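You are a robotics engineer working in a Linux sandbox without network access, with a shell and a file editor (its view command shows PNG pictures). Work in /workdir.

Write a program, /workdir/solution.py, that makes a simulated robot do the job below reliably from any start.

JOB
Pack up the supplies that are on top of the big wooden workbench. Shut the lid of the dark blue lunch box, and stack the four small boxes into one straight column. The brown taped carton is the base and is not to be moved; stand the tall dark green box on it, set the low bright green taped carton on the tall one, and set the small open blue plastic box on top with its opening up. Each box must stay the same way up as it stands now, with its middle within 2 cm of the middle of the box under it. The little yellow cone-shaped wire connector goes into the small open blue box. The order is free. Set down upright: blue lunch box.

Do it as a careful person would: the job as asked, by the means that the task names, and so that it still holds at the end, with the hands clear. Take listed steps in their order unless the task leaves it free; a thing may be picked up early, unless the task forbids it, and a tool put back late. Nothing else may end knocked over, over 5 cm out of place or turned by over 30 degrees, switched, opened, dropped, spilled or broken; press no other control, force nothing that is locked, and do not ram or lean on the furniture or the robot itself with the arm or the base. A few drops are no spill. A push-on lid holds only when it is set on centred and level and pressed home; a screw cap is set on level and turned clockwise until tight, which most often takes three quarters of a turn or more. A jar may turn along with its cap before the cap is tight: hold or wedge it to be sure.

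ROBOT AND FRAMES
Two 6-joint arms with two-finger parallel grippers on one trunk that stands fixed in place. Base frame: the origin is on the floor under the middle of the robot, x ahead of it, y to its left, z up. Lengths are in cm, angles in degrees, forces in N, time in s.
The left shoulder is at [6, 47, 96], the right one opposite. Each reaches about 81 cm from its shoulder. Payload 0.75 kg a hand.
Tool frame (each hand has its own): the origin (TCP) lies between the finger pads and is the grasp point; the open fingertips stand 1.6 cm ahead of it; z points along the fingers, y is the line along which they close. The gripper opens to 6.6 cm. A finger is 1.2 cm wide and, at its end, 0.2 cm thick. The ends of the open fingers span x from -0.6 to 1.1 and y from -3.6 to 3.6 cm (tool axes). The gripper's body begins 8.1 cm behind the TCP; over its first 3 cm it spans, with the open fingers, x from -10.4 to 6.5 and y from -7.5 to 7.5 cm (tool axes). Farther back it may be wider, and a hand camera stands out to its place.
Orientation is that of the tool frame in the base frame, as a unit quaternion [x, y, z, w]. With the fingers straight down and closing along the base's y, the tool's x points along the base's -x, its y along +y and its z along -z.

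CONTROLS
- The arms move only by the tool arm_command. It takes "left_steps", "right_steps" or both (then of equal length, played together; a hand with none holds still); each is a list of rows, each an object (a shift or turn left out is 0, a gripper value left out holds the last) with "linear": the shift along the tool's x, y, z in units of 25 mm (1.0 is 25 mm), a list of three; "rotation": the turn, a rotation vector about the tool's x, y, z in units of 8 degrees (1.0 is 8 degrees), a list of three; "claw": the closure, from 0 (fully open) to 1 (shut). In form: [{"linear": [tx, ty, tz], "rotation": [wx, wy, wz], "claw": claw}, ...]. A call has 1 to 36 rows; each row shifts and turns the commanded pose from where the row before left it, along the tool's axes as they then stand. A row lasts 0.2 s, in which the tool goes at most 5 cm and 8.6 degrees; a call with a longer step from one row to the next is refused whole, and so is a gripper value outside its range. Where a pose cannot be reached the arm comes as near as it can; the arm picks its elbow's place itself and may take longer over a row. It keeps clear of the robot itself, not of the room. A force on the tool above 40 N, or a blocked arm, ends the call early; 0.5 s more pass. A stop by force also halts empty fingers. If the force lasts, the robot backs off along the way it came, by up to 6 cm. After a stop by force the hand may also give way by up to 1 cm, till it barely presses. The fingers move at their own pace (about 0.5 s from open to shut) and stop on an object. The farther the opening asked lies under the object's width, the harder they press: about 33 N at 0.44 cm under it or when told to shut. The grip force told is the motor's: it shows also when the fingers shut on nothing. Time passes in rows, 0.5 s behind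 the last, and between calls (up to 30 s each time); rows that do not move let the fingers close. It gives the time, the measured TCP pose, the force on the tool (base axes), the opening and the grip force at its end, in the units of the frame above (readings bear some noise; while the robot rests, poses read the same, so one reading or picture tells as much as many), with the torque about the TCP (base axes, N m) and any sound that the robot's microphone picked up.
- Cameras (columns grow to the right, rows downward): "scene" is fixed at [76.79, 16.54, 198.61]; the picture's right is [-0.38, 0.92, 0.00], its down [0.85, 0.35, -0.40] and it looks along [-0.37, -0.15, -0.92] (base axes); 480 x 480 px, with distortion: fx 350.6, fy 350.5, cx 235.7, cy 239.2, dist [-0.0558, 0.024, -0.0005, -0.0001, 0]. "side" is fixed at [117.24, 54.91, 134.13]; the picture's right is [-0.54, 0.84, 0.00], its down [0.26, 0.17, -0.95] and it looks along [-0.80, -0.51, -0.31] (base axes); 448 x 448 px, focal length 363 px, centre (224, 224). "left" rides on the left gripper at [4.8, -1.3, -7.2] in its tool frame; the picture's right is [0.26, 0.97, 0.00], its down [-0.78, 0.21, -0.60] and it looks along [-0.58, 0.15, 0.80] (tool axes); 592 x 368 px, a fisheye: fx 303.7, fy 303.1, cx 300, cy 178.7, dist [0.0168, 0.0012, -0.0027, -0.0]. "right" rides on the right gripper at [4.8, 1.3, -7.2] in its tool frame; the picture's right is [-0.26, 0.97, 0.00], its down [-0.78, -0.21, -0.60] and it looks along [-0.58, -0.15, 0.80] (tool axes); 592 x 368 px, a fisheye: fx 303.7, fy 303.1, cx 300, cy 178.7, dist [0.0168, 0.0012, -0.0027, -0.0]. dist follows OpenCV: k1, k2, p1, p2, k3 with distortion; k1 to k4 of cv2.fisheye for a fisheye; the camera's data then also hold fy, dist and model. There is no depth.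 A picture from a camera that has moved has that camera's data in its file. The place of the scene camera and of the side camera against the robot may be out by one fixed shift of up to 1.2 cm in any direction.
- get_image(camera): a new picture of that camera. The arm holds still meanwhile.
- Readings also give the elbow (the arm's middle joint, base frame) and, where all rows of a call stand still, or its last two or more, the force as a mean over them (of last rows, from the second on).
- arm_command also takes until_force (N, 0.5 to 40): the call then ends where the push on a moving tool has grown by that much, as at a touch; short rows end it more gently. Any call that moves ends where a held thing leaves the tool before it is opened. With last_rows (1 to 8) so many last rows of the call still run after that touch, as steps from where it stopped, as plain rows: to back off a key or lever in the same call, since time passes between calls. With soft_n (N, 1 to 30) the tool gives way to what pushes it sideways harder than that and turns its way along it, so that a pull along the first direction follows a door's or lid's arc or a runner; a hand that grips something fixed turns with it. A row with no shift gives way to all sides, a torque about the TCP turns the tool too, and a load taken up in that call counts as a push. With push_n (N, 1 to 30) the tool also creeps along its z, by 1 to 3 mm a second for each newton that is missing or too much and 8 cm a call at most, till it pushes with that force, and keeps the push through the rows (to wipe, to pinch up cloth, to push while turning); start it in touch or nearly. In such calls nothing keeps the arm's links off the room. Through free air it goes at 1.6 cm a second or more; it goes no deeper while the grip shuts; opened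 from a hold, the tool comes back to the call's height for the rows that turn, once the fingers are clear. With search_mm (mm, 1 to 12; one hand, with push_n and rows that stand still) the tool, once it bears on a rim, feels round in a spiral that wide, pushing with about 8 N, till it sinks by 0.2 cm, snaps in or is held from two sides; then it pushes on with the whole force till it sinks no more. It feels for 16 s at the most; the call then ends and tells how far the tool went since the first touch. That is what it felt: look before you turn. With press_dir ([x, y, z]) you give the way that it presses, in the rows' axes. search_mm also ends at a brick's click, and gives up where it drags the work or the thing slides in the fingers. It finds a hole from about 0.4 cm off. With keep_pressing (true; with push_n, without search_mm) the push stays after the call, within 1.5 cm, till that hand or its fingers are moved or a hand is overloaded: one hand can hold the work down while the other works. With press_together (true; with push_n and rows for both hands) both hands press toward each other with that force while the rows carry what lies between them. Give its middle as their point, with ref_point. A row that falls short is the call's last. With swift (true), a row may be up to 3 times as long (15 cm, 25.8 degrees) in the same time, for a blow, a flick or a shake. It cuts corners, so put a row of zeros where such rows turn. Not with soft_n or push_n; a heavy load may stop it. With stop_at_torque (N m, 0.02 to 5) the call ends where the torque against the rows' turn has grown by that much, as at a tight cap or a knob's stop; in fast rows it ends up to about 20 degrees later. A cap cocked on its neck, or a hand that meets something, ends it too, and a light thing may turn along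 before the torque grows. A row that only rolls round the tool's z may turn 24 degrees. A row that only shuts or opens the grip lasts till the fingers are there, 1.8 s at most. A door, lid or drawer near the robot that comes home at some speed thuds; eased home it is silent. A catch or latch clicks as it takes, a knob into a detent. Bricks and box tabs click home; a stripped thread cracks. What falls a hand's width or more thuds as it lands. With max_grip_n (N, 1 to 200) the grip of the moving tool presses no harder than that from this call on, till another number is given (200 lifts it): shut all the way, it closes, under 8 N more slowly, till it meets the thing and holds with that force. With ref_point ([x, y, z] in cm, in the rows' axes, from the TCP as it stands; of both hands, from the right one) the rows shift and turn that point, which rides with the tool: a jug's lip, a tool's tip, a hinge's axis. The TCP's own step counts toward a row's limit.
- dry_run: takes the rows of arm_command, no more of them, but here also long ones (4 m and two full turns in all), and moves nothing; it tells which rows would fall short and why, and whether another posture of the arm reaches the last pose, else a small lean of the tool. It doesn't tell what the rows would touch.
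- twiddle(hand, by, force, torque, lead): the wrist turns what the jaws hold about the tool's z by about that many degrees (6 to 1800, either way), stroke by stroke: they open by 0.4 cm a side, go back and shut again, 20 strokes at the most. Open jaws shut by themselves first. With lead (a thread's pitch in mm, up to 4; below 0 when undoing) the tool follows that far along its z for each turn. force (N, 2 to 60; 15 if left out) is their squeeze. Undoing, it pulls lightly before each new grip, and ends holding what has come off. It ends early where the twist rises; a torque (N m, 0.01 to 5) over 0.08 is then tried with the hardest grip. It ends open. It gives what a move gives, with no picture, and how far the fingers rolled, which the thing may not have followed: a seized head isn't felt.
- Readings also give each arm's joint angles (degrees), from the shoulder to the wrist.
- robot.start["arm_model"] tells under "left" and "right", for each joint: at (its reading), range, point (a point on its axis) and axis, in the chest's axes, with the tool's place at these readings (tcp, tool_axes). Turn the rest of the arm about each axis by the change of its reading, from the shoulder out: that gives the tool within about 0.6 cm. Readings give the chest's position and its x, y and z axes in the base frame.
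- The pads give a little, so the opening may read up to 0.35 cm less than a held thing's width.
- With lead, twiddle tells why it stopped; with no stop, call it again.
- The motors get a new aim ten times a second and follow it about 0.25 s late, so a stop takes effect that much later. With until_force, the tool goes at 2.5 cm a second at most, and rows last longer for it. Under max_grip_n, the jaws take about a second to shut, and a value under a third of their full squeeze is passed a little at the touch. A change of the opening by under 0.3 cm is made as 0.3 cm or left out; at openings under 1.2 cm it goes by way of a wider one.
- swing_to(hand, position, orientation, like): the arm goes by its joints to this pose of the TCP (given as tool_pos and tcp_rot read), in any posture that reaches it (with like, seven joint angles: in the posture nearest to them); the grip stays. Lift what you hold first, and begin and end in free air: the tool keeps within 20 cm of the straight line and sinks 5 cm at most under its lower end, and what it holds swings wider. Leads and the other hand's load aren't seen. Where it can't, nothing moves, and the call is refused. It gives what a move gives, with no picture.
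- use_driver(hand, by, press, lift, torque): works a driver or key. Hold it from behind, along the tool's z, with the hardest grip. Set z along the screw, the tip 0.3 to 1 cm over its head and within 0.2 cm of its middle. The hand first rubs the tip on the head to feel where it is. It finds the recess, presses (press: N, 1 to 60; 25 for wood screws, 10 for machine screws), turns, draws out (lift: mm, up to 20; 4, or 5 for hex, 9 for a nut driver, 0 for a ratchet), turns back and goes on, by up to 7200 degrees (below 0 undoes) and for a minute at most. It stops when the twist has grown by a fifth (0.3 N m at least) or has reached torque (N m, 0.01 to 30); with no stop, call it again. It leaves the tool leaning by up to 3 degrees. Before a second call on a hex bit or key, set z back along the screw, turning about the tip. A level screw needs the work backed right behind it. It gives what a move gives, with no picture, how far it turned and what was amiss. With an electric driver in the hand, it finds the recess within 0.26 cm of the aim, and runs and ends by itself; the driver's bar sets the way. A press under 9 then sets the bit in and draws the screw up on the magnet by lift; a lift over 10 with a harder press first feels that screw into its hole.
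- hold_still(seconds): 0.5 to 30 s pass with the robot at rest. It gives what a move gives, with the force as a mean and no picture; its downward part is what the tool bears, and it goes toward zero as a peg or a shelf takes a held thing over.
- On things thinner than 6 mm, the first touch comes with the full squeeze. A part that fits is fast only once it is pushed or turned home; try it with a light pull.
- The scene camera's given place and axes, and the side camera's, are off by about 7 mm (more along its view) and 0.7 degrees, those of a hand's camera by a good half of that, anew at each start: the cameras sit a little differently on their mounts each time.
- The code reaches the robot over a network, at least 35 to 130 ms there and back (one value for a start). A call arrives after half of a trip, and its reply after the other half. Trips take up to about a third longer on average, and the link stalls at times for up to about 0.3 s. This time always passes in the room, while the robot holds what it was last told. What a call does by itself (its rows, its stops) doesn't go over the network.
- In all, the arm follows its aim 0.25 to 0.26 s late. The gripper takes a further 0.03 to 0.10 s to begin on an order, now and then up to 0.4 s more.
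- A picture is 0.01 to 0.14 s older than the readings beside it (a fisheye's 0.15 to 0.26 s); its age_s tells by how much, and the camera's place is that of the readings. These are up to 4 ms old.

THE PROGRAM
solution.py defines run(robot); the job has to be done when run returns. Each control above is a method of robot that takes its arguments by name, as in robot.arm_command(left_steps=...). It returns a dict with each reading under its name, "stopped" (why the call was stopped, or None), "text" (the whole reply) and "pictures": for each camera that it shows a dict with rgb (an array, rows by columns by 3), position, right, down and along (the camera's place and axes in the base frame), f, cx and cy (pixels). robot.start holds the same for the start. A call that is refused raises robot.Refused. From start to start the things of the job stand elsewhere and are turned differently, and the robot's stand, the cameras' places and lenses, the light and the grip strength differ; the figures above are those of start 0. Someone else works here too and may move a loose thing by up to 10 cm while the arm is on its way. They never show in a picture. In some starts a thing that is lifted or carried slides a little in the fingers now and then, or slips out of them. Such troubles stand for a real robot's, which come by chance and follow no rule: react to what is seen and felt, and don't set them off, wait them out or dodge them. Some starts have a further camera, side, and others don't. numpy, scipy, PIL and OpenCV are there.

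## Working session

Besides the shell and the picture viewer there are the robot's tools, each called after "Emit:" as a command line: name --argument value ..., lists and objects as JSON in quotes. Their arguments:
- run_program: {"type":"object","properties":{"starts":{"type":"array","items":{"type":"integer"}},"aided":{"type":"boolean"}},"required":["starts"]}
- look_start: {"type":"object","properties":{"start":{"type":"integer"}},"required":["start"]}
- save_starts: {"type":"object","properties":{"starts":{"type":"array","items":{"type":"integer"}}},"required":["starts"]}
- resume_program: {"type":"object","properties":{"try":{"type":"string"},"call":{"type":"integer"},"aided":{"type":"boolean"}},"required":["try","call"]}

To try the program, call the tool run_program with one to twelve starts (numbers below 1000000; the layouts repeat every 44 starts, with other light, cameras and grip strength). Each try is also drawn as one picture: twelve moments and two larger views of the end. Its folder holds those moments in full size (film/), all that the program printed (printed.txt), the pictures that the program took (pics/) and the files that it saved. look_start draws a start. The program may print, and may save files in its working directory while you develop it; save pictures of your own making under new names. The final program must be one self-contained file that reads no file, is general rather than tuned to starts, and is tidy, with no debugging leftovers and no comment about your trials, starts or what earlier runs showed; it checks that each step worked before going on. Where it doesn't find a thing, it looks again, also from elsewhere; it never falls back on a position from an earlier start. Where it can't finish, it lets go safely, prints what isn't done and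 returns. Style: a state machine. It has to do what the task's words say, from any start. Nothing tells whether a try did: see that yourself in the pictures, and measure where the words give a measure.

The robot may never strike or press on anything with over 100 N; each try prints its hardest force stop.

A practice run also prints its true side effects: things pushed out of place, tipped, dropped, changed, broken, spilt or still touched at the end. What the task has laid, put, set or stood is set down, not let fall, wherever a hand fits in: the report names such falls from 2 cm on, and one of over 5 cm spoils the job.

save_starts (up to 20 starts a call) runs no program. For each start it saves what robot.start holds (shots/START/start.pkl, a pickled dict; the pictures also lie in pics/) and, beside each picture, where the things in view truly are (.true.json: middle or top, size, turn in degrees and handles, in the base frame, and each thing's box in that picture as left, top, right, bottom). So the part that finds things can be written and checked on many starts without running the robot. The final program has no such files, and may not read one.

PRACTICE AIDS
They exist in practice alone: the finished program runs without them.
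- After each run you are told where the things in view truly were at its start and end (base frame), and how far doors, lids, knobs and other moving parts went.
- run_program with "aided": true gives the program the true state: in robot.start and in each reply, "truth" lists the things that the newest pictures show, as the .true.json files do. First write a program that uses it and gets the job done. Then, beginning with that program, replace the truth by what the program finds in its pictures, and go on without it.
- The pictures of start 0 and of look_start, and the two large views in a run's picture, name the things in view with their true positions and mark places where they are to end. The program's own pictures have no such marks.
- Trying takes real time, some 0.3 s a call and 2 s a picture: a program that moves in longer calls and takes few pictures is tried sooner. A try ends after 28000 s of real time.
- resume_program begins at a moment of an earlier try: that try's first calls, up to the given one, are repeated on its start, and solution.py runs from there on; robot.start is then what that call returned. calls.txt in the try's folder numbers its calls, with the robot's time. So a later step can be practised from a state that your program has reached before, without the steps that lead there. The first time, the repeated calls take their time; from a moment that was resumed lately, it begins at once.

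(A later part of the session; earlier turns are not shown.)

```bash
cd /workdir/dev; cat parts/60_plan.py; cat parts/65_route.py
```

```text
# ---------------------------------------------------------------------------------- planning

EITHER_END = pose_of(axes=turn(2, [0, 180]))


def gaps(balls, blocks):
    """The least distance of each set of balls from the blocks."""
    gap = np.full(balls.shape[:-2], 50.0)
    for pose, size in blocks:
        out = np.abs((balls[..., :3] - pose[:3, 3]) @ pose[:3, :3]) - size / 2
        distances = norm(np.maximum(out, 0)) + np.minimum(out.max(-1), 0) - balls[..., 3]
        gap = np.minimum(gap, distances.min(-1))
    return gap


def heights(balls):
    return (balls[..., 2] - balls[..., 3]).min(-1) - BENCH


def strain(joints):
    """The cost of postures that are stretched, folded or near the wrist's dead point."""
    elbow, wrist = joints[..., 2], np.abs(joints[..., 4])
    cost = (4 * ramp(elbow, 60, 28) ** 2 + 10 * ramp(elbow, 43, 28) ** 2 + 3 * ramp(elbow, 135, 165) ** 2
            + 0.5 * ramp(wrist, 14, 4) + 0.5 * ramp(wrist, 70, 120))
    return np.where(allowed(joints), cost, np.inf)


def posture_costs(arm, poses, blocks, opening=WIDE_OPEN, room=2.5, least=0.25):
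    """The cost of putting the tool at each of these poses: `room` around it is ample."""
    joints = arm.joints_at(poses)
    costs = strain(joints)
    reached = np.isfinite(costs)
    balls = arm.balls_at(joints[reached], opening)
    gap = np.minimum(gaps(balls, blocks), heights(balls) + np.minimum(1.5 * heights(balls), 1.2))
    costs[reached] += np.where(gap > least, 4 * ramp(gap, room, least) ** 2, np.inf)
    return costs


def pitched(yaw, pitch):
    """The tool's axes when it points along yaw, dipped by pitch, with its camera underneath."""
    return turn(2, yaw) @ turn(1, 90 + np.asarray(pitch))


def backed(poses, distance):
    return poses @ pose_of(-np.multiply.outer(distance, Z))


@dataclass
class Grasps:
    """Ways to grip a thing: the tool's poses in the thing's frame, how far back along its fingers
    the hand is clear of the thing, and their costs; the opening, and the weight to be borne."""
    poses: np.ndarray
    gates: np.ndarray
    costs: np.ndarray
    opening: float
    weight: float = 0.0

    def __getitem__(self, index):
        return Grasps(self.poses[index], self.gates[index], self.costs[index], self.opening, self.weight)

    def overload(self, arm, places):
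        """Per place of the thing and per grasp, from 0 to 1 as the shoulder nears its limit."""
        joints = arm.joints_at(places[..., None, :, :] @ self.poses)
        return np.nan_to_num(ramp(burden(joints, self.weight), STRENGTH - 0.07, STRENGTH + 0.01))

    def access(self, arm, places, blocks):
        """Per place of the thing and per grasp, the cost of going in, lifting and backing out."""
        tools = places[..., None, :, :] @ self.poses
        costs = np.array([posture_costs(arm, poses, blocks, self.opening) for poses in
                          (tools, shifted(tools, 2 * Z), backed(tools, self.gates / 2),
                           backed(tools, self.gates + 1))])
        return costs.max(0) + 0.3 * costs.mean(0) + self.overload(arm, places)


def box_grasps(box, off_centre_cost):
    """Grips across the box's width near its top, from its near end or from above."""
    length, _, height = box.size
    depths = (2.5, 4) if height > 10 else (1.5, 2.8) if height > 5 else (1.1, 1.7)
    backs = np.linspace(-1, 1, 7) * (length / 2 - 0.9)
    pitch, back, depth = grid(np.r_[12:40:4, 40:91:10], backs, depths).T
    poses = pose_of(np.c_[-back, 0 * back, height / 2 - depth], pitched(0, pitch))
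    slope = np.radians(pitch)
    past_end, past_top = (length / 2 - back + 1.8) / (np.cos(slope) + 1e-6), (depth + 1.8) / np.sin(slope)
    gates = 1.8 + np.minimum(past_end, past_top)
    costs = off_centre_cost * (back / 3) ** 2 + 0.2 * (depth == depths[0]) + 0.5 * (back < 0)
    body = carry_balls(poses, hand_balls(WIDE_OPEN)[24:])
    clear = ((back >= 0) | (pitch >= 50)) & (gaps(body, [(np.eye(4), box.size)]) > 1)
    clear &= heights(body) + BENCH + height / 2 > 0.15
    return Grasps(poses, gates, costs, WIDE_OPEN, box.weight)[clear]


def connector_grasps():
    """Grips from any side, with the fingertips just above the bench."""
    yaw, pitch = grid(np.arange(0, 360, 15), np.arange(40, 91, 10)).T
    poses = pose_of(axes=pitched(yaw, pitch))
    poses = shifted(poses, -poses[:, :3, :3] @ (FINGERTIP - 0.7 * Z) - 0.1 * Z)
    on_wings = np.sin(np.radians(yaw)) ** 2
    costs = 0.4 * on_wings + 1.5 * on_wings ** 3 + 0.01 * np.abs(pitch - 70)
    return Grasps(poses, np.full(len(yaw), 5.0), costs, 4.0)


def drop_poses(box, away):
    """Tool poses, in the open box's frame, with the fingertips in it; and their costs.

    The hand leans from the heading `away` in that frame, or from the nearer end of the box.
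    The fingers go no deeper than half way, as they widen and would wedge in it.
    """
    end = away - wrap(away, 180)
    way, tilt, roll, along, depth = grid(np.linspace(end, away, 3), np.arange(0, 46, 7.5), [-90, 0, 90],
                                         np.arange(-1, 3.1, 0.5), np.arange(2.6, 3.7, 0.5)).T
    axes = pitched(way, 90 - tilt) @ turn(2, roll + way - end)
    tips = np.outer(along, turn(2, end) @ X) + np.outer(box.size[2] / 2 - depth, Z)
    poses = pose_of(tips - axes @ FINGERTIP, axes)
    points = carry(poses, finger_edges(RELEASE_OPENING + 0.5, 26)[:, :2].reshape(-1, 3))
    room = np.maximum((box.size[:2] / 2 - 0.27 - np.abs(points[..., :2])).min(-1),
                      points[..., 2] - box.size[2] / 2).min(-1)
    fall = depth.max() - depth
    costs = 1.5 * ramp(room, 0.9, 0.3) + 2 * fall + 3 * fall ** 2
    return Grasps(poses, depth + 1.8, costs, RELEASE_OPENING)[room > 0.3]


def pulling_touches(box, side):
    """Two ways to draw a box towards one of its long sides with one finger's pad: hooked behind
    the other side, or laid on the top. With each comes how far to aim below it."""
    _, width, height = box.size / 2
    for opening, offsets, depth, press, pitches, rolls in (
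            (WIDE_OPEN, [-width - 0.6, -width - 1.1], 1.2, 0.0, np.arange(40, 66, 5), np.arange(0, 41, 10)),
            (3.6, [width - 1.0], -0.3, 2.8, [30], [75])):
        yaws, backs = np.arange(0, 71, 7.5), [0, 1.5, 2.5, 3.4]
        yaw, pitch, roll, back, offset = grid(yaws, pitches, rolls, backs, offsets).T
        axes = pitched(-side * yaw, pitch) @ turn(2, -side * roll)
        tips = np.c_[-back, side * offset, np.full_like(back, height - depth)]
        poses = pose_of(tips - axes @ (FINGERTIP - side * Y * opening / 2), axes)
        points = np.pad(finger_edges(opening, 26).reshape(-1, 3), ((0, 0), (0, 1)))
        room = gaps(carry_balls(poses, np.r_[points, hand_balls(opening)]), [(np.eye(4), box.size)])
        gates = 1.8 + (depth + 1.8) / np.sin(np.radians(pitch))
        costs = ramp(room, 0.6, 0.2) + press * (1 + 0.1 * back)
        yield Grasps(poses, gates, costs, opening)[room > 0.15], press


def easing_shift(world, arm, box):
    """The shift along the bench that brings a gripped box near enough for the shoulder to lift it."""
    slant, length = grid(np.arange(-60, 61, 15), np.arange(0, 8.1, 0.5)).T
    shifts = turn(2, heading(arm.shoulder - box.middle) + slant) @ X * length[:, None]
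    tools, blocks = shifted(arm.pose, shifts), world.obstacles(box)
    lanes = shifted(box.pose, np.multiply.outer([0.3, 0.6, 1], shifts))
    gap = gaps(carry_balls(lanes, box.balls()), blocks).min(0)
    free = (gap >= min(gap[0], 1.2)) & (box.corners(lanes[-1])[..., 0].min(-1) > world.front)
    excess = np.maximum(burden(arm.joints_at(tools), box.weight) - STRENGTH + 0.04, 0)
    costs = 150 * excess + 0.3 * length + 0.3 * posture_costs(arm, tools, blocks, arm.opening)
    return shifts[np.where(free & np.isfinite(costs), costs, np.inf).argmin()]


def lid_arc(world, arm):
    """The poses in which the shut fingers push the lid over from behind, and their cost."""
    box = world.lunch_box
    angles = np.r_[LID_OPEN, np.arange(LID_OPEN, 19, -5), 5]
    touches = np.outer(3.2 + 2 * ramp(angles, 70, 20), X) + LID_THICKNESS * Z
    tips = carry(box.pose @ lid_pose(angles), touches[:, None])[:, 0]
    tips[0] -= 3.5 * box.pose[:3, 0]
    tips[-2, :2] = tips[-1, :2]
    facing = heading(box.pose[:3, 0])
    radial = wrap(heading(box.middle - arm.shoulder) - facing)
    yaw, first, last = grid([0, np.clip(radial, -20, 20)], [25, 35, 45], [55, 65, 75]).T[..., None]
    axes = pitched(facing + yaw, last + (first - last) * ramp(angles, 20, LID_OPEN))
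    poses = pose_of(tips - axes @ FINGERTIP, axes)
    costs = posture_costs(arm, poses, world.obstacles(box), 0).max(-1)
    costs += (np.abs(first - 35) + np.abs(last - 75))[:, 0] / 50
    return poses[costs.argmin()], costs.min()


@dataclass
class Transfer:
    """One arm takes a thing from where it stands, with one grasp, to the column or the bench.

    With `press` the thing is not gripped but pulled along the bench.
    """
    cost: float
    arm: Arm
    thing: Thing
    start: np.ndarray
    grasp: Grasps
    place: np.ndarray = None
    support: Thing = None
    press: float = None
    joints_at_grip: np.ndarray = None


def cheapest(options):
    return min(options, key=lambda option: option.cost)


class Planner:
    """Chooses the next transfer. A layout maps things to poses, which may be still to come."""

    DETOUR = 2.5
    USUAL_FETCH = 4.5
    TIGHT = 9.0
    HOPELESS = 20.0
    PULL_LENGTH = 6.5

    def __init__(self, world, unstacking=False):
        self.world = world
        self.fixed = world.obstacles(*world.boxes, world.connector)
        self.layout = {thing: thing.pose for thing in world.placed() if thing is not world.lunch_box}
        self.pending = [box for box in world.boxes
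                        if box not in world.column or (unstacking and box is world.pile[-1])]
        self.grasps = {box: box_grasps(box, 0.4 if box is world.open_box else 1.2) for box in self.pending}
        for grasps in self.grasps.values():
            grasps.costs += world.whims(len(grasps.costs))

    def blocks(self, layout, *without):
        return self.fixed + [(pose, thing.size) for thing, pose in layout.items() if thing not in without]

    def ahead(self, layout, box):
        """The layout when it is this box's turn to go on to the column."""
        layout = dict(layout)
        for earlier in self.pending[:self.pending.index(box)]:
            support = self.world.under(earlier)
            layout[earlier] = shifted(layout[support], Z * (support.size[2] + earlier.size[2]) / 2)
        return layout

    def take(self, arm, box, layout):
        """The box's pose with either end towards the hand, and the cost of each grasp on each."""
        ends = layout[box] @ EITHER_END
        return ends, self.grasps[box].access(arm, ends, self.blocks(layout, box)) + self.grasps[box].costs

    def put(self, arm, box):
        """The box's poses on the column in every heading, and the cost of each grasp at each."""
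        layout, support = self.ahead(self.layout, box), self.world.under(box)
        yaws = np.arange(0, 360, 7.5)
        places = layout[support] @ pose_of(Z * (support.size[2] + box.size[2]) / 2, turn(2, yaws))
        grasps = self.grasps[box]
        costs = grasps.access(arm, places, self.blocks(layout, box)) + 5 * grasps.overload(arm, places) ** 4
        return places, costs + 0.5 * np.abs(np.sin(np.radians(yaws)))[:, None]

    def stack(self, arm, box):
        """This arm's best transfer of a box straight to the column."""
        (ends, take), (places, put) = self.take(arm, box, self.layout), self.put(arm, box)
        costs = take.min(0) + put.min(0)
        best = costs.argmin()
        return Transfer(costs[best], arm, box, ends[take[:, best].argmin()], self.grasps[box][best],
                        places[put[:, best].argmin()], self.world.under(box))

    def drop(self, arm, layout):
        """How the arm best reaches into the open box, and the cost."""
        box = self.world.open_box
        drops = drop_poses(box, heading(layout[box][:3, 3] - arm.shoulder) - heading(layout[box][:3, 0]))
        blocks = self.blocks(layout, box, self.world.connector)
        costs = drops.costs + 0.5 * drops.access(arm, layout[box], blocks)
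        return drops[costs.argmin()], costs.min()

    def fetch(self, layout):
        """The best transfer of the connector to the open box."""
        connector, grasps, options = self.world.connector, connector_grasps(), []
        for arm in self.world.arms:
            costs = grasps.access(arm, layout[connector], self.blocks(layout, connector)) + grasps.costs
            if np.isfinite(costs.min()):
                costs += self.drop(arm, layout)[1]
            options.append(Transfer(costs.min(), arm, connector, layout[connector], grasps[costs.argmin()]))
        return cheapest(options)

    def fetches(self, layout):
        """The connector's transfer before each of the boxes that are still to be stacked."""
        return [self.fetch(self.ahead(layout, box)) for box in self.pending]

    def grip_cost(self, box, layout):
        """How hard a box will be to grip when its turn comes."""
        later = self.ahead(layout, box)
        return min(self.HOPELESS, *[self.take(arm, box, later)[1].min() for arm in self.world.arms])

    def pull(self, layout):
        """The best way to draw the low box, which the base can hem in, out sideways."""
        box = self.world.low_box
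        blocks, best = self.blocks(layout, box), Transfer(np.inf, None, box, None, None)
        for slant, end, side in itertools.product((0, -45, 45), layout[box] @ EITHER_END, (-1, 1)):
            if slant and best.cost < self.TIGHT:
                break
            way = shifted(end, np.outer([0, 0.5, 1], side * self.PULL_LENGTH * turn(2, slant) @ end[:3, 1]))
            gap = gaps(carry_balls(way, box.balls()), blocks)
            if gap[1:].min() < min(gap[0], 1.5) - 0.5 or box.corners(way[-1])[:, 0].min() < self.world.front:
                continue
            after = self.grip_cost(box, {**layout, box: way[-1]})
            for arm, (touches, press) in itertools.product(self.world.arms, pulling_touches(box, side)):
                costs = touches.access(arm, way, blocks).max(0) + touches.costs + 0.1 * after
                costs += self.world.whims(len(costs))
                if costs.min() < best.cost:
                    best = Transfer(costs.min(), arm, box, end, touches[costs.argmin()], way[-1], press=press)
        return best

    def hindrances(self, layout):
        """How hard each thing will be to get at when its turn comes."""
        world, costs = self.world, {box: self.grip_cost(box, layout) for box in self.pending}
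        if costs.get(world.low_box, 0) > self.TIGHT:
            costs[world.low_box] = min(costs[world.low_box], self.TIGHT + 0.5 * self.pull(layout).cost)
        if world.connector in layout:
            excess = cheapest(self.fetches(layout)).cost - self.USUAL_FETCH
            costs[world.connector] = np.clip(excess, 0, self.HOPELESS)
        return costs

    def free_spots(self, box):
        """Poses on the bench among the things of the job, in every heading, and their costs."""
        front = self.world.front
        x, y, yaw = grid(np.arange(front + 3, CLUTTER_X - 8, 2.5), np.arange(-45, 46, 3.0),
                         np.arange(0, 360, 15.0)).T
        spots = pose_of(np.c_[x, y, np.full_like(x, BENCH + box.size[2] / 2)], turn(2, yaw))
        spots = spots.reshape(-1, 24, 4, 4)
        foot = carry_balls(spots, box.balls()[box.balls()[:, 2] < 0.01 - box.size[2] / 2] + [0, 0, 1, 0])
        gap = gaps(foot, self.blocks(self.layout, box))
        return spots, np.where((foot[..., 0].min(-1) > front) & (gap > 2), 2 * ramp(gap, 5, 2), np.inf)

    def by_spot(self, arm, box, spots, blocks, costs):
        """For each spot, the best of the grasps with these costs elsewhere, and its whole cost."""
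        chosen = np.argsort(costs)[:24]
        chosen = chosen[costs[chosen] <= costs.min() + 2]
        table = np.full(spots.shape[:2] + (len(chosen),), np.inf)
        if np.isfinite(costs.min()):
            radial = heading(spots[..., :3, 3] - arm.shoulder)
            facing = np.abs(wrap(heading(spots[..., :3, 0]) - radial)) < 110
            table[facing] = self.grasps[box][chosen].access(arm, spots[facing], blocks) + costs[chosen]
        return chosen[table.argmin(-1)], table.min(-1)

    def set_aside(self, box, limit=np.inf):
        """The best transfer of a box to a spot on the bench from which it can go on, or None.

        Its cost takes in the way on to the column and what the other things are hindered by then.
        """
        spots, costs = self.free_spots(box)
        spots[np.isinf(costs)] = np.nan
        later = self.blocks(self.ahead(self.layout, box), box)
        onward = np.min([self.by_spot(arm, box, spots, later, self.put(arm, box)[1].min(0)
                                      + self.grasps[box].costs)[1] for arm in self.world.arms], axis=0)
        costs += np.minimum(onward, np.roll(onward, 12, 1)) + self.DETOUR
        transfer = None
        for arm in self.world.arms:
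            ends, take = self.take(arm, box, self.layout)
            grasps, totals = self.by_spot(arm, box, spots, self.blocks(self.layout, box), take.min(0))
            totals += costs
            for _ in range(10):
                best = np.unravel_index(totals.argmin(), totals.shape)
                if totals[best] >= limit:
                    break
                hindrances = self.hindrances({**self.layout, box: spots[best]})
                cost = totals[best] + sum(hindrances.values()) - hindrances[box]
                if cost < limit:
                    limit, end = cost, ends[take[:, grasps[best]].argmin()]
                    transfer = Transfer(cost, arm, box, end, self.grasps[box][grasps[best]], spots[best])
                totals[norm(spots[..., :2, 3] - spots[best][:2, 3]) < 7] = np.inf
        return transfer

    def hems_in(self, top, box):
        """Whether a box that cannot be got at could be if the top box were off the column."""
        layout = {thing: pose for thing, pose in self.layout.items() if thing is not top}
        return any(np.isfinite(self.take(arm, box, layout)[1].min()) for arm in self.world.arms)

    def clear_top(self):
        top = self.world.pile[-1]
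        transfer = Planner(self.world, unstacking=True).set_aside(top)
        if transfer is None:
            raise Trouble(f"no arm can take the {top.name} off the column")
        return transfer

    def next_transfer(self):
        """The connector or the next box, unless it pays to move some box on the bench first."""
        arms, first, top = self.world.arms, self.pending[0], self.world.pile[-1]
        if top in self.pending[1:]:
            return self.clear_top()
        fetches = self.fetches(self.layout) if self.world.connector in self.layout else []
        fetch_now = fetches and fetches[0].cost < cheapest(fetches).cost + 0.5
        if fetch_now and fetches[0].cost < self.USUAL_FETCH + self.DETOUR:
            return fetches[0]
        direct = cheapest(self.stack(arm, first) for arm in arms)
        hindrances = self.hindrances(self.layout)
        transfer, gain = fetches[0] if fetch_now else direct, 0
        for box in self.pending:
            least = min((self.put(arm, box)[1] + self.grasps[box].costs).min() for arm in arms)
            own = min(direct.cost, 2 * self.HOPELESS) if box is first else least + hindrances[box]
            cost = own + sum(hindrances.values()) - hindrances[box]
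            detour = self.set_aside(box, cost - gain) if cost - gain > least + self.DETOUR else None
            if detour:
                transfer, gain = detour, cost - detour.cost
        low_box = self.world.low_box
        if not gain and self.TIGHT < hindrances.get(low_box, 0) < self.grip_cost(low_box, self.layout):
            return self.pull(self.layout)
        if np.isfinite(transfer.cost):
            return transfer
        if top is self.world.base or not self.hems_in(top, first):
            raise Trouble(f"no arm can take the {first.name} to the column")
        return self.clear_top()


def levelled(arm, path):
    """The path with its wrist joints bent so that the load stays upright between the ends."""
    def tilts(joints):
        return (arm.pose_at(joints) @ arm.grip)[..., :2, 2]

    wanted = np.linspace(tilts(path[0]), tilts(path[-1]), len(path))
    path = path.copy()
    for _ in range(4):
        misses = wanted - tilts(path)
        slopes = (tilts(path[:, None] + 0.01 * np.eye(6)[3:]) - tilts(path)[:, None]) / 0.01
        square = np.swapaxes(slopes, 1, 2) @ slopes + 2e-5 * np.eye(2)
        path[:, 3:] += np.clip((slopes @ np.linalg.solve(square, misses[..., None]))[..., 0], -15, 15)
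    upright = norm(wanted - tilts(path)).max() < 0.15 and np.abs(np.diff(path, axis=0)).max() < 9
    return path if upright else None


class Router:
    """Finds a path of joints for one arm, clear of the things, the bench and the other arm."""

    CARRYING_HEIGHTS = 3.5, 8, 11, 19

    def __init__(self, world, arm, room):
        self.arm, self.room, self.front = arm, room, world.front
        self.blocks = world.obstacles() + world.other(arm).blocks()
        self.load = None if arm.load is None else carry_balls(arm.grip, arm.load.balls())
        self.upright = arm.load in world.boxes

    def clearances(self, joints):
        balls = self.arm.balls_at(joints)
        if self.load is None:
            return np.minimum(gaps(balls, self.blocks), heights(balls))
        balls = np.concatenate([balls, carry_balls(self.arm.pose_at(joints), self.load)], -2)
        return np.minimum(gaps(balls, self.blocks), 1.8 * heights(balls))

    def through(self, *stops):
        """The path through these joints, or None if it comes too near something or asks too much."""
        path = [stops[0][None]]
        for start, end in zip(stops[:-1], stops[1:]):
            path.append(np.linspace(start, end, int(np.abs(end - start).max() / 2) + 2)[1:])
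        path = np.concatenate(path)
        path = levelled(self.arm, path) if self.upright else path
        if path is None or not allowed(path[len(path) // 8 + 1:]).all():
            return None
        burdens = burden(path, self.arm.weight)
        if burdens.max() > max(STRENGTH, burdens[0], burdens[-1]):
            return None
        gone = np.r_[0, np.cumsum(norm(np.diff(self.arm.pose_at(path)[:, :3, 3], axis=0)))]
        clearances = self.clearances(path)
        needed = np.minimum(clearances[0] + 0.12 * gone, clearances[-1] + 0.12 * (gone[-1] - gone)) - 0.3
        return path if (clearances > np.minimum(needed, self.room)).all() else None

    def low_ways(self, start, goal):
        """Stops that keep the load low over the bench and raise it late, the safest first."""
        arm, floor = self.arm, BENCH + self.arm.load.size[2] / 2
        first, last = arm.pose_at(np.array([start, goal])) @ arm.grip
        spots = grid(np.arange(self.front + 3, CLUTTER_X - 5, 3.5), np.arange(-49, 50, 3.5))
        spots = np.r_[[first[:2, 3], last[:2, 3]], spots]
        spot, share = grid(np.arange(len(spots)), [0, 0.5, 1]).T
        turned = twist(np.outer(share, between(first, last) * [0, 0, 0, 1, 1, 1]), first[:3, 3]) @ first
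        like = np.where([[True], [False], [False]], start, (start + np.outer(share, goal - start))[:, None])
        least, ways = min(self.room, *self.clearances(np.array([start, goal]))), []
        for height in self.CARRYING_HEIGHTS:
            places = np.c_[spots[spot.astype(int)], np.full(len(spot), floor + height)]
            feet = pose_of(places, turned[:, :3, :3])
            rises = np.array([floor + height - first[2, 3], last[2, 3] - floor - height])
            rises[rises < 1.5] = 0
            loads = np.stack(np.broadcast_arrays(
                first, shifted(first, rises[0] * Z), feet, shifted(feet, rises[1] * Z), last), 1)
            stops = nearest_wrist(arm.joints_at(loads[:, 1:-1] @ inverse(arm.grip)), like)
            costs = self.risks(loads[..., :3, 3] - floor * Z) + strain(stops).sum(-1)
            legs = np.diff(stops, axis=1, append=np.broadcast_to(goal, (len(spot), 1, 6)))
            costs += np.abs(legs).max(-1).sum(-1) / 50
            best = np.argsort(costs)[:np.isfinite(costs).sum()]
            best = best[self.clearances(stops[best]).min(-1) > least - 0.3][:40]
            ways += zip(costs[best], stops[best])
        return [stops for _, stops in sorted(ways, key=lambda way: way[0])]

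    def risks(self, corners):
        """The harm if the load were to fall, summed along straight ways from corner to corner."""
        x, _, fall = np.moveaxis(np.linspace(corners[:, :-1], corners[:, 1:], 6), -1, 0)
        harm = 0.05 + ramp(fall, 3, 14) + 2 * ramp(x - self.front - 0.3 * fall, 3, -1)
        return (harm.mean(0) * norm(np.diff(corners, axis=1))).sum(-1)

    def stops_near(self, joints):
        """Postures a little above and behind one, the nearest first."""
        pose = self.arm.pose_at(joints)
        inward = (self.arm.shoulder - pose[:3, 3]) * [1, 1, 0]
        moves = [up * Z + back * way for up in (0, 5, 11, 19, 28) for back in (0, 6, 14, 24)
                 for way in (-pose[:3, 2], inward / norm(inward)) if up or back]
        stops = nearest_wrist(self.arm.joints_at(shifted(pose, np.array(sorted(moves, key=norm)))), joints)
        stops = stops[allowed(stops) & (stops[:, 2] > min(joints[2], 42))]
        return [stop for stop in stops if self.clearances(stop) > self.room]

    def ways(self, start, goal):
        """Lists of stops between two postures, in the order in which to try them."""
        if self.load is not None:
            yield from self.low_ways(start, goal)
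        yield []
        firsts = [stop for stop in self.stops_near(start) if self.through(start, stop) is not None]
        lasts = [stop for stop in self.stops_near(goal) if self.through(stop, goal) is not None]
        ways = [[stop] for stop in firsts + lasts] + list(itertools.product(firsts, lasts))
        ways.sort(key=lambda way: norm(np.diff([start, *way, goal], axis=0)[:, :3]).sum())
        yield from ways[:60] + ways[60::max(len(ways) // 120, 1)]
        if not self.upright:
            yield from ([first, self.arm.home, last] for first in firsts[::4] for last in lasts[::4])

    def route(self, goal):
        paths = (self.through(self.arm.joints, *way, goal) for way in self.ways(self.arm.joints, goal))
        return next((path for path in paths if path is not None), None)


def nearest_wrist(joints, like):
    """Of the wrist's two postures, the one nearer to `like` that leaves room to move."""
    other = flipped(joints)
    nearer = (norm(other - like) < norm(joints - like)) & (np.abs(other[..., [3, 5]]).max(-1) < 130)
    return np.where((nearer & allowed(other))[..., None], other, joints)


def viewpoints(world, arm, sights, distance, elevation, room, facing=None):
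    """Poses from which the hand's camera sees the things at the given poses, the best first.

    `distance`, `elevation` and the heading `facing` are what is liked, not what must be.
    """
    points = np.concatenate([thing.corners(pose) * 0.8 + pose[:3, 3] * 0.2 for thing, pose in sights])
    target = (points.min(0) + points.max(0)) / 2
    radial = heading(target - arm.shoulder)
    yaw, slope, far, above = grid(radial + np.arange(-48, 49, 12), np.arange(-5, 76, 8),
                                  distance * np.array([0.8, 1, 1.2, 1.5, 1.9]), [0, 8, 18]).T
    spread = np.degrees(np.arctan(np.ptp(points[:, 2]) * 0.62 / far))
    angle = np.radians(np.maximum(spread + 9, 15) + above)
    axes = pitched(yaw, slope + np.degrees(angle))
    ray = np.c_[-np.sin(angle), -0.13 * np.sign(arm.mount[1, 3]) * np.sin(angle), np.cos(angle)]
    poses = pose_of(target - (axes @ (arm.mount[:3, 3] + ray * far[:, None])[..., None])[..., 0], axes)
    other = world.other(arm)
    costs = posture_costs(arm, poses, world.obstacles() + other.blocks() + [
        (pose, thing.size) for thing, pose in sights], room=room * 1.5, least=room)
    costs += 3 * np.abs(np.log(far / distance)) + np.abs(slope - elevation) / 25 + above / 40
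    costs += np.abs(wrap(yaw - (radial if facing is None else facing))) / 60
    costs += world.whims(len(costs))
    best = np.argsort(costs)[:150]
    best = best[np.isfinite(costs[best])]
    blocks, balls = world.blocks(*[thing for thing, _ in sights]), other.balls_at(other.joints)
    eyes = (poses[best] @ arm.mount)[:, :3, 3]
    hidden = [hidden_behind(eye, points, blocks, balls).mean() for eye in eyes]
    return poses[best[np.argsort(costs[best] + 6 * np.array(hidden))]]
```

```bash
cd /workdir/dev; cat parts/10_head.py parts/50_world.py parts/55_eyes.py; cat mk.sh; cat lg.sh
```

```text
"""Shut the lunch box, put the wire connector into the open box and stack the four boxes.

The scene camera gives the layout. A hand's own camera lines its fingers up with what it grips,
and the other hand's camera watches each box on to the column. Boxes that the stacking arm
cannot reach are passed to it by way of the bench.

Lengths are in cm, angles in degrees, forces in N. A pose is a 4 x 4 matrix in the base frame.
"""
import contextlib
import copy
import itertools
from collections import Counter
from dataclasses import dataclass
from enum import Enum, IntEnum, auto

import cv2
import numpy as np
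from scipy.linalg import block_diag
from scipy.spatial.transform import Rotation

BENCH = 90.0
WORK_AREA = ((40.0, 82.0), (-64.0, 66.0))
CLUTTER_X = 77.0
X, Y, Z = np.eye(3)
RANDOM = np.random.default_rng(0)


class Trouble(Exception):
    """A step did not work out."""


class Stopped(Trouble):
    """The robot ended a move early."""


# ---------------------------------------------------------------------------------- geometry

def turn(axis, degrees):
    """Rotation matrices about axis 0, 1 or 2."""
    angle = np.radians(np.asarray(degrees, float))
    i, j = (axis + 1) % 3, (axis + 2) % 3
    matrix = np.zeros(angle.shape + (3, 3))
    matrix[..., axis, axis] = 1
    matrix[..., i, i] = matrix[..., j, j] = np.cos(angle)
    matrix[..., j, i], matrix[..., i, j] = np.sin(angle), -np.sin(angle)
    return matrix


def pose_of(position=(0, 0, 0), axes=np.eye(3)):
    position = np.asarray(position, float)
    pose = np.zeros(np.broadcast_shapes(position.shape[:-1], axes.shape[:-2]) + (4, 4))
    pose[..., :3, :3], pose[..., :3, 3], pose[..., 3, 3] = axes, position, 1
    return pose


def inverse(pose):
    axes = np.swapaxes(pose[..., :3, :3], -1, -2)
    return pose_of(-(axes @ pose[..., :3, 3:])[..., 0], axes)


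def carry(pose, points):
    """Points given in a pose's frame, in the frame around it."""
    return points @ np.swapaxes(pose[..., :3, :3], -1, -2) + pose[..., None, :3, 3]


def shifted(pose, shift):
    return pose_of(shift) @ pose


def twist(values, pivot):
    """The motion by a shift and a rotation vector (six values) about a pivot."""
    axes = Rotation.from_rotvec(values[..., 3:].reshape(-1, 3), degrees=True).as_matrix()
    axes = axes.reshape(values.shape[:-1] + (3, 3))
    return pose_of(values[..., :3] + pivot - axes @ pivot, axes)


def between(start, end):
    """The shift and the rotation vector, in base axes, from one pose to another."""
    turned = Rotation.from_matrix(end[:3, :3] @ start[:3, :3].T).as_rotvec(degrees=True)
    return np.r_[end[:3, 3] - start[:3, 3], turned]


def wrap(angle, period=360):
    return (angle + period / 2) % period - period / 2


def heading(vector):
    return np.degrees(np.arctan2(vector[..., 1], vector[..., 0]))


def lean(pose):
    return np.degrees(np.arccos(np.clip(pose[..., 2, 2], -1, 1)))


def norm(vectors):
    return np.sqrt((np.asarray(vectors) ** 2).sum(-1))


def grid(*ranges):
    return np.stack(np.meshgrid(*ranges, indexing="ij"), -1).reshape(-1, len(ranges))


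def cells(length, spacing):
    """The middles of equal cells that fill a length centred on zero."""
    count = max(1, round(length / spacing))
    return (np.arange(count) + 0.5) * length / count - length / 2


def resampled(rows, places, new_places):
    return np.transpose([np.interp(new_places, places, column) for column in rows.T])


def ramp(values, zero, one):
    return np.clip((values - zero) / (one - zero), 0, 1)


# ------------------------------------------------------------------------------------ things

@dataclass(eq=False)
class Thing:
    """A thing of the job: its colours, the force to grip it with, its weight in kg, and its pose."""
    name: str
    shape: Shape
    paints: list
    squeeze: float = 0.0
    weight: float = 0.0
    pose: np.ndarray = None

    @property
    def size(self):
        return self.shape.size

    @property
    def middle(self):
        return self.pose[:3, 3]

    def fills(self, opening):
        """Whether fingers that stop at this opening have the thing between them."""
        return self.size[1] - 0.9 < opening < max(self.size[1] + 0.45, 2.6)

    def stood_under(self, pose, level=BENCH):
        """Its pose when it stands upright on a level under this pose."""
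        return pose_of(np.r_[pose[:2, 3], level + self.size[2] / 2], turn(2, heading(pose[:3, 0])))

    def corners(self, pose=None):
        return carry(self.pose if pose is None else pose, grid(*np.outer(self.size, [-0.5, 0.5])))

    def balls(self):
        """Points all over its surface, in its own frame."""
        points = grid(*[np.linspace(-length, length, int(length / 2.4) + 2) / 2 for length in self.size])
        points = points[(np.abs(points) > self.size / 2 - 0.01).any(-1)]
        return np.c_[points, np.zeros(len(points))]


class World:
    """The arms, and the things of the job where they are believed to be."""

    def __init__(self, robot):
        self.arms = [Arm(robot, side) for side in ("left", "right")]
        self.base = Thing("brown carton", taped_carton((11, 7, 6), Paint.BROWN, Paint.BROWN_SIDE, 2.42, 2.75),
                          [Paint.BROWN, Paint.TAPE])
        self.tall_box = Thing("tall dark green box", plain_box((8.5, 6, 15), Paint.GLOSSY_DARK, 0.2),
                              [Paint.DARK], squeeze=25, weight=0.35)
        self.low_box = Thing("bright green carton",
                             taped_carton((9, 5, 4), Paint.GREEN, Paint.GREEN_SIDE, 2.45, 1.83),
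                             [Paint.GREEN], squeeze=20, weight=0.15)
        self.open_box = Thing("open blue box", plain_box((9.5, 5.7, 7), Paint.GLOSSY_BLUE, 0.25, 0.27),
                              [Paint.BLUE], squeeze=15, weight=0.05)
        self.connector = Thing("wire connector", winged_cone(), [Paint.YELLOW], squeeze=10)
        self.lunch_box = Thing("lunch box", lunch_box(LID_OPEN), [Paint.NAVY])
        self.boxes = [self.base, self.tall_box, self.low_box, self.open_box]
        self.front = np.inf  # the least x at which the bench is known to bear things
        self.lid_angle = LID_OPEN
        self.latched = self.stowed = False
        self.setbacks = 0  # failures since the job last got further

    def whims(self, count):
        """Random costs that make a choice come out differently after it has failed."""
        return RANDOM.uniform(0, 0.6 * self.setbacks, count)

    def other(self, arm):
        return self.arms[arm is self.arms[0]]

    def under(self, box):
        return self.boxes[self.boxes.index(box) - 1]

    def offset(self, box):
        """How far a box is from where it belongs on the one under it."""
        support = self.under(box)
        return box.middle - support.middle - Z * (support.size[2] + box.size[2]) / 2

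    @property
    def pile(self):
        """The base and the boxes that are somewhere above it."""
        return [self.base] + [box for box in self.boxes[1:] if box in self.placed()
                              and box.middle[2] > BENCH + box.size[2] / 2 + 2]

    @property
    def column(self):
        """The boxes that stand well on one another, from the base up.

        One that is yet to be built on is held to a closer limit, as it is still easy to set right.
        """
        def stands_well(box):
            limit = 1.15 if box is self.pile[-1] and box is not self.open_box else 1.65
            return box in self.pile and self.base.pose is not None and norm(self.offset(box)) < limit

        return [self.base, *itertools.takewhile(stands_well, self.boxes[1:])]

    def settle(self, thing):
        """Believe a thing that has left the fingers to stand upright on what is under it."""
        top = [box for box in self.pile if box is not thing][-1]
        x, y, z = thing.middle - top.middle
        on_top = thing in self.boxes and z > top.size[2] / 2 and np.hypot(x, y) < 3.5
        thing.pose = thing.stood_under(thing.pose, top.middle[2] + top.size[2] / 2 if on_top else BENCH)

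    def set_lid(self, angle):
        self.lid_angle, self.lunch_box.shape = angle, lunch_box(angle)

    def standing(self):
        """The things that are neither in a hand nor put away."""
        things = [self.lunch_box] + self.boxes + [self.connector] * (not self.stowed)
        return [thing for thing in things if all(arm.load is not thing for arm in self.arms)]

    def placed(self):
        return [thing for thing in self.standing() if thing.pose is not None]

    def blocks(self, *without):
        things = [thing for thing in self.placed() if thing not in without]
        blocks = [(thing.pose, thing.size) for thing in things]
        if self.lunch_box in things:
            blocks.append((self.lunch_box.pose @ lid_pose(self.lid_angle) @ pose_of(Z * LID_THICKNESS / 2),
                           np.r_[LUNCH_BOX_SIZE[:2] + [1, 0], LID_THICKNESS]))
        return blocks

    def obstacles(self, *without):
        """The blocks, and one more for whatever lies on the bench behind the things of the job."""
        return self.blocks(*without) + [(pose_of((CLUTTER_X + 20, 0, BENCH)), np.array([40, 200, 14]))]


def sound(fit):
    """Whether a fit can be trusted. Blur takes the more colour from a thing the smaller it shows."""
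    fill = fit.fill * (1 + 4 / np.sqrt(fit.area + 10))
    least_fill = 0.35 if fit.outline > 0.8 and fit.area > 2000 else 0.52
    return fit.shown > 0.15 and fill > least_fill and fit.outline > 0.45 and fill * fit.outline > 0.32


def quality(fit):
    return fit.fill * fit.outline


class Eyes:
    """Takes the pictures and keeps the world in step with them."""

    STANDING_DOUBTS = [0.7, 0.7, 0.15, 0.5, 0.5, 4], [1.8, 1.8, 0.3, 1, 1, 12]
    HELD_DOUBTS = [0.8, 0.8, 0.8, 3, 3, 3], [1.8, 0.9, 2.2, 3, 14, 3]  # it slides only along the pads

    def __init__(self, robot, world):
        self.robot, self.world = robot, world
        self.calibrated = set()

    def picture(self, camera):
        return View(self.robot.get_image(camera=camera)["pictures"][camera], camera)

    def arms_in(self, view):
        """What the arms hide in a view: their balls, grown to close the gaps between them."""
        arms = [arm for arm in self.world.arms if arm.side != view.camera]
        return np.concatenate([arm.balls_at(arm.joints) for arm in arms]) + [0, 0, 0, 1.0]

    def hand_view(self, arm):
        """A picture by the hand's camera, with the fingers masked."""
        view = self.picture(arm.side)
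        arm.read_tool(view.pose @ inverse(arm.given_mount))  # an arm at rest may creep
        if arm not in self.calibrated and arm.load is None:
            self.calibrate(arm, view)
        view.pose = arm.pose @ arm.mount
        pixels = view.pixels(carry(inverse(arm.mount), finger_edges(arm.opening, 6))).astype(np.int32)
        for step, side in itertools.product(range(5), range(2)):
            cv2.fillConvexPoly(view.open, cv2.convexHull(np.vstack(pixels[step:step + 2, :, side])), 0)
        view.open = cv2.erode(view.open, np.ones((11, 11)))
        return view

    def calibrate(self, arm, view):
        """Find how the hand's camera sits on its mount from where it shows the fingertips."""
        view.pose = arm.mount
        for attempt in range(10):
            fit = Fit(view, fingertips(arm.opening), np.eye(4), np.zeros(6),
                      np.diag([0.35, 0.35, 0.35, 0.3, 0.3, 0.3]), arm.mount[:3, 3])
            fit.state = RANDOM.normal(size=6) * min(attempt, 1)
            if fit.polish((14, 10, 6, 4, 3, 3)).outline > 0.9:
                arm.mount = fit.camera
                self.calibrated.add(arm)
                return

    @staticmethod
    def blobs(view, thing, count=3):
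        """The places on the bench where a patch of the thing's colour and size shows best."""
        places = grid(*[np.arange(*ends, 0.5) for ends in WORK_AREA], [BENCH + thing.size[2] * 0.7])
        points = carry(inverse(view.pose), places)
        width = thing.size[:2].mean()
        blur = width * view.focal[0] / np.percentile(norm(points), 25) / 4
        match = view.matches[thing.paints].max(0) * view.open
        peaks = cv2.GaussianBlur(match, (0, 0), blur) - cv2.GaussianBlur(match, (0, 0), 2.5 * blur)
        scores = view.sample(peaks, view.pixels(points).reshape(-1, 4, 2)).ravel()
        while count and scores.max() > 0.08:
            best = places[scores.argmax()]
            yield np.r_[best[:2], BENCH + thing.size[2] / 2]
            scores[norm(places - best) < 0.7 * width + 1] = 0
            count -= 1

    def find(self, view, thing, balls):
        """Search the whole bench for a thing; the fit, or None."""
        spread, fits = 0.12 * thing.size[:2].mean() + 0.2, []
        for place in self.blobs(view, thing):
            fits += [Fit(view, thing.shape, pose_of(place, turn(2, yaw)), [spread, spread, 0, 0, 0, 20],
                         blocks=self.world.blocks(thing), balls=balls).sketch() for yaw in (0, 60, -60)]
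            fits = [fit for fit in fits
                    if sound(fit) and fit.shown > 0.4 and fit.outline > 0.5 and not fit.is_grey()]
            if any(quality(fit) > 0.6 for fit in fits):
                break
        return max(fits, key=quality, default=None)

    def locate(self, view, thing, balls, insist):
        """Look for a thing where it is believed to be, then elsewhere; whether it is accounted for.

        A thing whose place is hidden counts as there, unless we insist on seeing it.
        After repeated failures the whole bench is searched for a clearly better match.
        """
        for doubt in () if thing.pose is None else (0.7, 2.0):
            fit = Fit(view, thing.shape, thing.pose, [doubt, doubt, 0, 0, 0, 7 * doubt],
                      blocks=self.world.blocks(thing), balls=balls).judge()
            if fit.shown < 0.5 and not insist:
                return True
            fit = fit.sketch()
            if sound(fit):
                doubted = self.world.setbacks > 1 and thing not in self.world.pile[1:]
                rival = doubted and self.find(view, thing, balls)
                if rival and rival.merit() > fit.merit() + 0.3:
                    thing.pose = rival.pose
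                elif doubt * norm(fit.state) > 1.1:
                    thing.pose = fit.pose
                return True
        fit = self.find(view, thing, balls)
        if fit:
            thing.pose = fit.pose
        return fit is not None

    def read_lid(self, view, balls):
        """Tell from the lunch box's outline how far its lid stands open."""
        box, scores = self.world.lunch_box, {}
        for angle in (0, 80, LID_OPEN):
            fit = Fit(view, lunch_box(angle), box.pose, [1, 1, 0, 0, 0, 5],
                      blocks=self.world.blocks(box), balls=balls).sketch()
            scores[angle] = quality(fit) * fit.fill ** 2 * fit.area
        self.world.set_lid(max(scores, key=scores.get))

    def survey(self, view, things, insist_on=()):
        """Bring the places of these things up to date; those that are missing."""
        world, balls = self.world, self.arms_in(view)
        if world.lunch_box in things and world.lunch_box.pose is not None and not world.latched:
            self.read_lid(view, balls)
        things = sorted(things, key=lambda thing: 0 if thing.pose is None else -thing.middle[2])
        missing = [thing for thing in things if thing not in world.pile[:-1]
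                   and not self.locate(view, thing, balls, thing in insist_on)]
        corners = [thing.corners() for thing in things if thing not in missing]
        world.front = min([world.front] + [points[:, 0].min() - 0.5 for points in corners])
        return missing

    def holds_connector(self, view):
        """Whether yellow shows through the open box's mouth, in its blue shade."""
        box = self.world.open_box
        mouth = grid(*[cells(length - 1, 0.2) for length in box.size[:2]], [box.size[2] / 2])
        pixels = view.pixels(carry(inverse(view.pose) @ box.pose, mouth))
        _, green, blue = view.sample(view.rgb * view.open[..., None], pixels[None])[0].T
        return (blue < 0.9 * green - 1).sum() > 3

    def sight(self, arm, thing):
        """Fit a thing in the hand camera's picture and learn from it where the hand truly is."""
        view, camera_doubt = self.hand_view(arm), arm.camera_doubt()
        blocks = self.world.blocks(thing) + [(hand.pose @ hand.grip, hand.load.size)
                                             for hand in self.world.arms if hand.load]

        def fit_of(shape, turn_doubt=1):
            return Fit(view, shape, thing.pose, [0.1, 0.1, 0, 0, 0, turn_doubt], camera_doubt,
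                       arm.pose[:3, 3], blocks, self.arms_in(view)).solve()

        fit = fit_of(thing.shape)
        if thing is self.world.connector and fit.outline < 0.75:
            lying = {yaw: fit_of(winged_cone(yaw), 15) for yaw in range(0, 360, 45)}
            yaw = max(lying, key=lambda yaw: lying[yaw].merit())
            yaw += heading((inverse(thing.pose) @ lying[yaw].pose)[:3, 0])
            fit = max(fit, fit_of(winged_cone()), fit_of(winged_cone(yaw)),
                      key=lambda fit: fit.merit() + 3 * fit.fill)
        if not sound(fit) or norm(fit.state) > 5.5:
            return False
        thing.pose, thing.shape = fit.pose, fit.shape
        arm.correct(fit.camera @ inverse(arm.mount), camera_doubt @ fit.covariance[-6:, -6:] @ camera_doubt.T)
        return True

    def measure(self, view, box, guess):
        """A box's pose by a hand's camera whose place is known, or None.

        The wider doubt is used only where it explains the picture clearly better.
        """
        doubt, wider_doubt = self.STANDING_DOUBTS if box in self.world.standing() else self.HELD_DOUBTS

        def fit_with(doubt):
            return Fit(view, box.shape, guess, doubt, blocks=self.world.blocks(box),
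                       balls=self.arms_in(view)).solve()

        fit = fit_with(doubt)
        if not sound(fit) or fit.outline < 0.88:
            wider = fit_with(wider_doubt)
            if not sound(fit) or wider.merit() > fit.merit() + 0.12:
                fit = wider
        return fit.pose if sound(fit) else None

    def gauge(self, arm, box, believed):
        """Where a box is, by one picture of this hand's camera and by what was believed.

        The picture tells little about distance, so that is mostly kept unless the box has moved.
        """
        view = self.hand_view(arm)
        seen = self.measure(view, box, believed)
        if seen is None:
            raise Trouble(f"the {box.name} does not show where it should be")
        ray = believed[:3, 3] - view.pose[:3, 3]
        along = np.outer(ray, ray) / (ray @ ray)
        miss = between(believed, seen)
        if norm(miss[:3] - along @ miss[:3]) < 1.5 and norm(miss[:3]) < 2.5 and norm(miss[3:]) < 8:
            miss = np.r_[miss[:3] - 0.65 * along @ miss[:3], 0.35 * miss[3:] + 0.65 * along @ miss[3:]]
        return twist(miss, believed[:3, 3]) @ believed


#!/bin/bash
# mk.sh [experiment]  -> solution.py with debug tail
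cd /workdir/dev; if [ -n "$1" ]; then cat parts/[1-8]*.py dbg.py $1 > ../solution.py; else cat parts/*.py dbg.py dbg_run.py > ../solution.py; fi; python3 -m py_compile ../solution.py && wc -l ../solution.py
#!/bin/bash
# compact log of a run
grep "==\|!!!\|watch\|FAIL\|click\|max_grip\|Error\|stopped" /workdir/runs/$1/log.txt | grep -v "PLAN\|SURVEY\|== place\|===== PICK\|^  #.*stopped in" | cut -c1-${2:-200}
```

```bash
cd /workdir/dev; ./lg.sh 057_start192 170 | tail -60; tail -30 ../runs/057_start192/calls.txt | cut -c1-160
```

```text
    == held rel [-0.18  0.08  5.92] true None
    == in: believed [0.51 0.11 0.7 ] tips [ 0.49  0.16 -0.07]  
    == holds True count 56 ray [  9.06  -0.57 -20.26]  
== right tall dark green box pitch 12 [-2.23  0.    3.5 ] gate 5.7 (array([ 65.28,  -3.99, 103.5 ]), 25) brown carton
  #115 t233 r 2 [ 55.17 -27.03 100.57] q [ 34  13 116  59 -40 -40] F [-6 -4  3] w 5.88 22.0 {'max_grip_n': 25}  
===== STACK cpu 69
    watch off [-3.12 -3.22  3.83] lean 0.4 d27 el0
    watch off [-0.   -0.09  1.56] lean 0.7 d28 el5
    == touched at -0.1 above goal ()
    watch off [-0.22  0.06 -0.19] lean 0.3 d28 el9
    watch off [-0.37  0.16 -0.22] lean 0.0 d27 el9
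== left bright green carton pitch 28 [-1.2  0.   0.9] gate 7.6 (array([55.03,  9.  , 92.  ]), 15) None
  #159 t323 l 2 [59.97  3.9  93.25] q [ 50  52  52 -65  48  82] F [-16  20   2] w 4.91 18.3 {'max_grip_n': 20}  
===== SET_ASIDE cpu 83
  #166 t331 l swing_to [56.05  6.37 97.  ] q [ 54  46  56 -65  63  88] F [ 5 -9  1] w 2.68 0.0  stopped (left hand): the held thing left the tool; the commanded pose is n
!!!! the bright green carton slipped out of the fingers
===== RECOVER cpu 83
===== ALIGN cpu 85
== left bright green carton pitch 32 [-1.2  0.   0.9] gate 7.3 (array([52.53,  3.  , 92.  ]), -90) None
  #206 t397 l 2 [55.97  5.99 93.02] q [ 53  49  56 -61  61  87] F [-2  0  3] w 4.91 18.9 {'max_grip_n': 20}  
===== SET_ASIDE cpu 91
    == touched at -2.3 above goal (7,)
== right bright green carton pitch 28 [-3.6  0.   0.3] gate 4.9 (array([ 64.91,  -3.83, 113.  ]), 33) tall dark green box
  #256 t485 r 2 [54.16 -0.87 92.59] q [ 30  52  53  68  58 -89] F [ 0 -2  4] w 4.91 17.8 {'max_grip_n': 20}  
===== STACK cpu 100
    watch off [-4.41 -1.9   0.82] lean 1.4 d27 el-9
!!!! the right arm cannot reach that far
===== RECOVER cpu 109
!!!! the right arm cannot reach that far
===== RECOVER cpu 109
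!!!! the right arm cannot reach that far
===== RECOVER cpu 109
!!!! the right arm cannot reach that far
===== RECOVER cpu 109
!!!! the right arm cannot reach that far
===== RECOVER cpu 109
!!!! the right arm cannot reach that far
===== FINISH cpu 109
!!!! the right arm cannot reach that far
  #291 t539 r swing_to [ 61.51  -8.92 118.29] q [34 37 30  2 55  3] F [-22 -15 -17] w 4.91 17.5  stopped (right hand): the force on the tool passed its limit at 40 N (the
!!!! the right arm stopped: stopped (right hand): the force on the tool passed its limit at 40 N (the readings are from after the stop); the commanded pose is now the mea
!!!! the right arm stopped: stopped in row 1 (right hand): the force on the tool passed its limit at 40 N (the readings are from after the stop); the commanded pose is no
  #301 t547 r swing_to [ 61.41  -8.8  117.85] q [34 36 31  2 54  3] F [9 6 6] w 4.91 17.2  stopped (right hand): the force on the tool passed its limit at 40 N (the readi
!!!! the right arm stopped: stopped (right hand): the force on the tool passed its limit at 40 N (the readings are from after the stop); the commanded pose is now the mea
  #305 t551 r swing_to [ 61.44  -8.8  117.94] q [34 36 31  2 54  3] F [1 3 1] w 4.91 16.8  stopped (right hand): the force on the tool passed its limit at 40 N (the readi
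!!!! the right arm stopped: stopped (right hand): the force on the tool passed its limit at 40 N (the readings are from after the stop); the commanded pose is now the mea
  #308 t554 r swing_to [ 61.4   -8.81 118.12] q [34 36 32  2 53  3] F [7 5 4] w 4.91 17.1  stopped (right hand): the force on the tool passed its limit at 40 N (the readi
!!!! the right arm stopped: stopped (right hand): the force on the tool passed its limit at 40 N (the readings are from after the stop); the commanded pose is now the mea
  #311 t556 r swing_to [ 61.37  -8.83 117.92] q [34 36 32  2 53  3] F [-11  -7  -8] w 4.91 16.8  stopped (right hand): the force on the tool passed its limit at 40 N (the
!!!! the right arm stopped: stopped (right hand): the force on the tool passed its limit at 40 N (the readings are from after the stop); the commanded pose is now the mea
  #317 t561 r swing_to [ 61.38  -8.8  117.6 ] q [34 36 33  2 53  3] F [-2 -1 -3] w 4.91 16.9  stopped (right hand): the force on the tool passed its limit at 40 N (the re
!!!! the right arm stopped: stopped (right hand): the force on the tool passed its limit at 40 N (the readings are from after the stop); the commanded pose is now the mea
  #320 t564 r swing_to [ 61.42  -8.8  117.32] q [34 35 34  2 52  3] F [10  7  7] w 4.91 17.5  stopped (right hand): the force on the tool passed its limit at 40 N (the re
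!!!! the right arm stopped: stopped (right hand): the force on the tool passed its limit at 40 N (the readings are from after the stop); the commanded pose is now the mea
  #324 t568 r swing_to [ 61.43  -8.79 117.61] q [34 35 34  2 51  3] F [10  8  7] w 4.91 17.1  stopped (right hand): the force on the tool passed its limit at 40 N (the re
!!!! the right arm stopped: stopped (right hand): the force on the tool passed its limit at 40 N (the readings are from after the stop); the commanded pose is now the mea
  #331 t575 r swing_to [ 61.44  -8.87 116.65] q [34 34 37  2 50  3] F [1 0 0] w 4.91 17.2  stopped (right hand): the force on the tool passed its limit at 40 N (the readi
!!!! the right arm stopped: stopped (right hand): the force on the tool passed its limit at 40 N (the readings are from after the stop); the commanded pose is now the mea
!!!! the right arm stopped: stopped in row 2 (right hand): the force on the tool passed its limit at 40 N (the readings are from after the stop); the commanded pose is no
    == touched at -3.7 above goal (np.float64(30.26378288927225),)
341 584.8 s swing_to
342 585.6 s swing_to
343 586.5 s arm_command
344 587.3 s swing_to
345 588.1 s swing_to
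346 589.6 s arm_command
347 590.4 s swing_to
348 591.2 s swing_to
349 592.1 s arm_command
350 592.9 s swing_to
351 593.7 s swing_to
352 594.7 s arm_command
353 595.5 s swing_to
354 596.3 s swing_to
355 597.2 s arm_command
356 598.0 s swing_to
357 598.8 s swing_to
358 599.8 s arm_command
359 600.9 s arm_command
360 601.7 s swing_to
361 602.5 s swing_to
362 603.3 s swing_to
363 604.1 s swing_to
364 604.9 s swing_to
365 605.7 s swing_to
366 606.5 s swing_to
367 607.5 s arm_command
368 608.2 s swing_to
369 609.0 s swing_to
370 613.6 s arm_command
```

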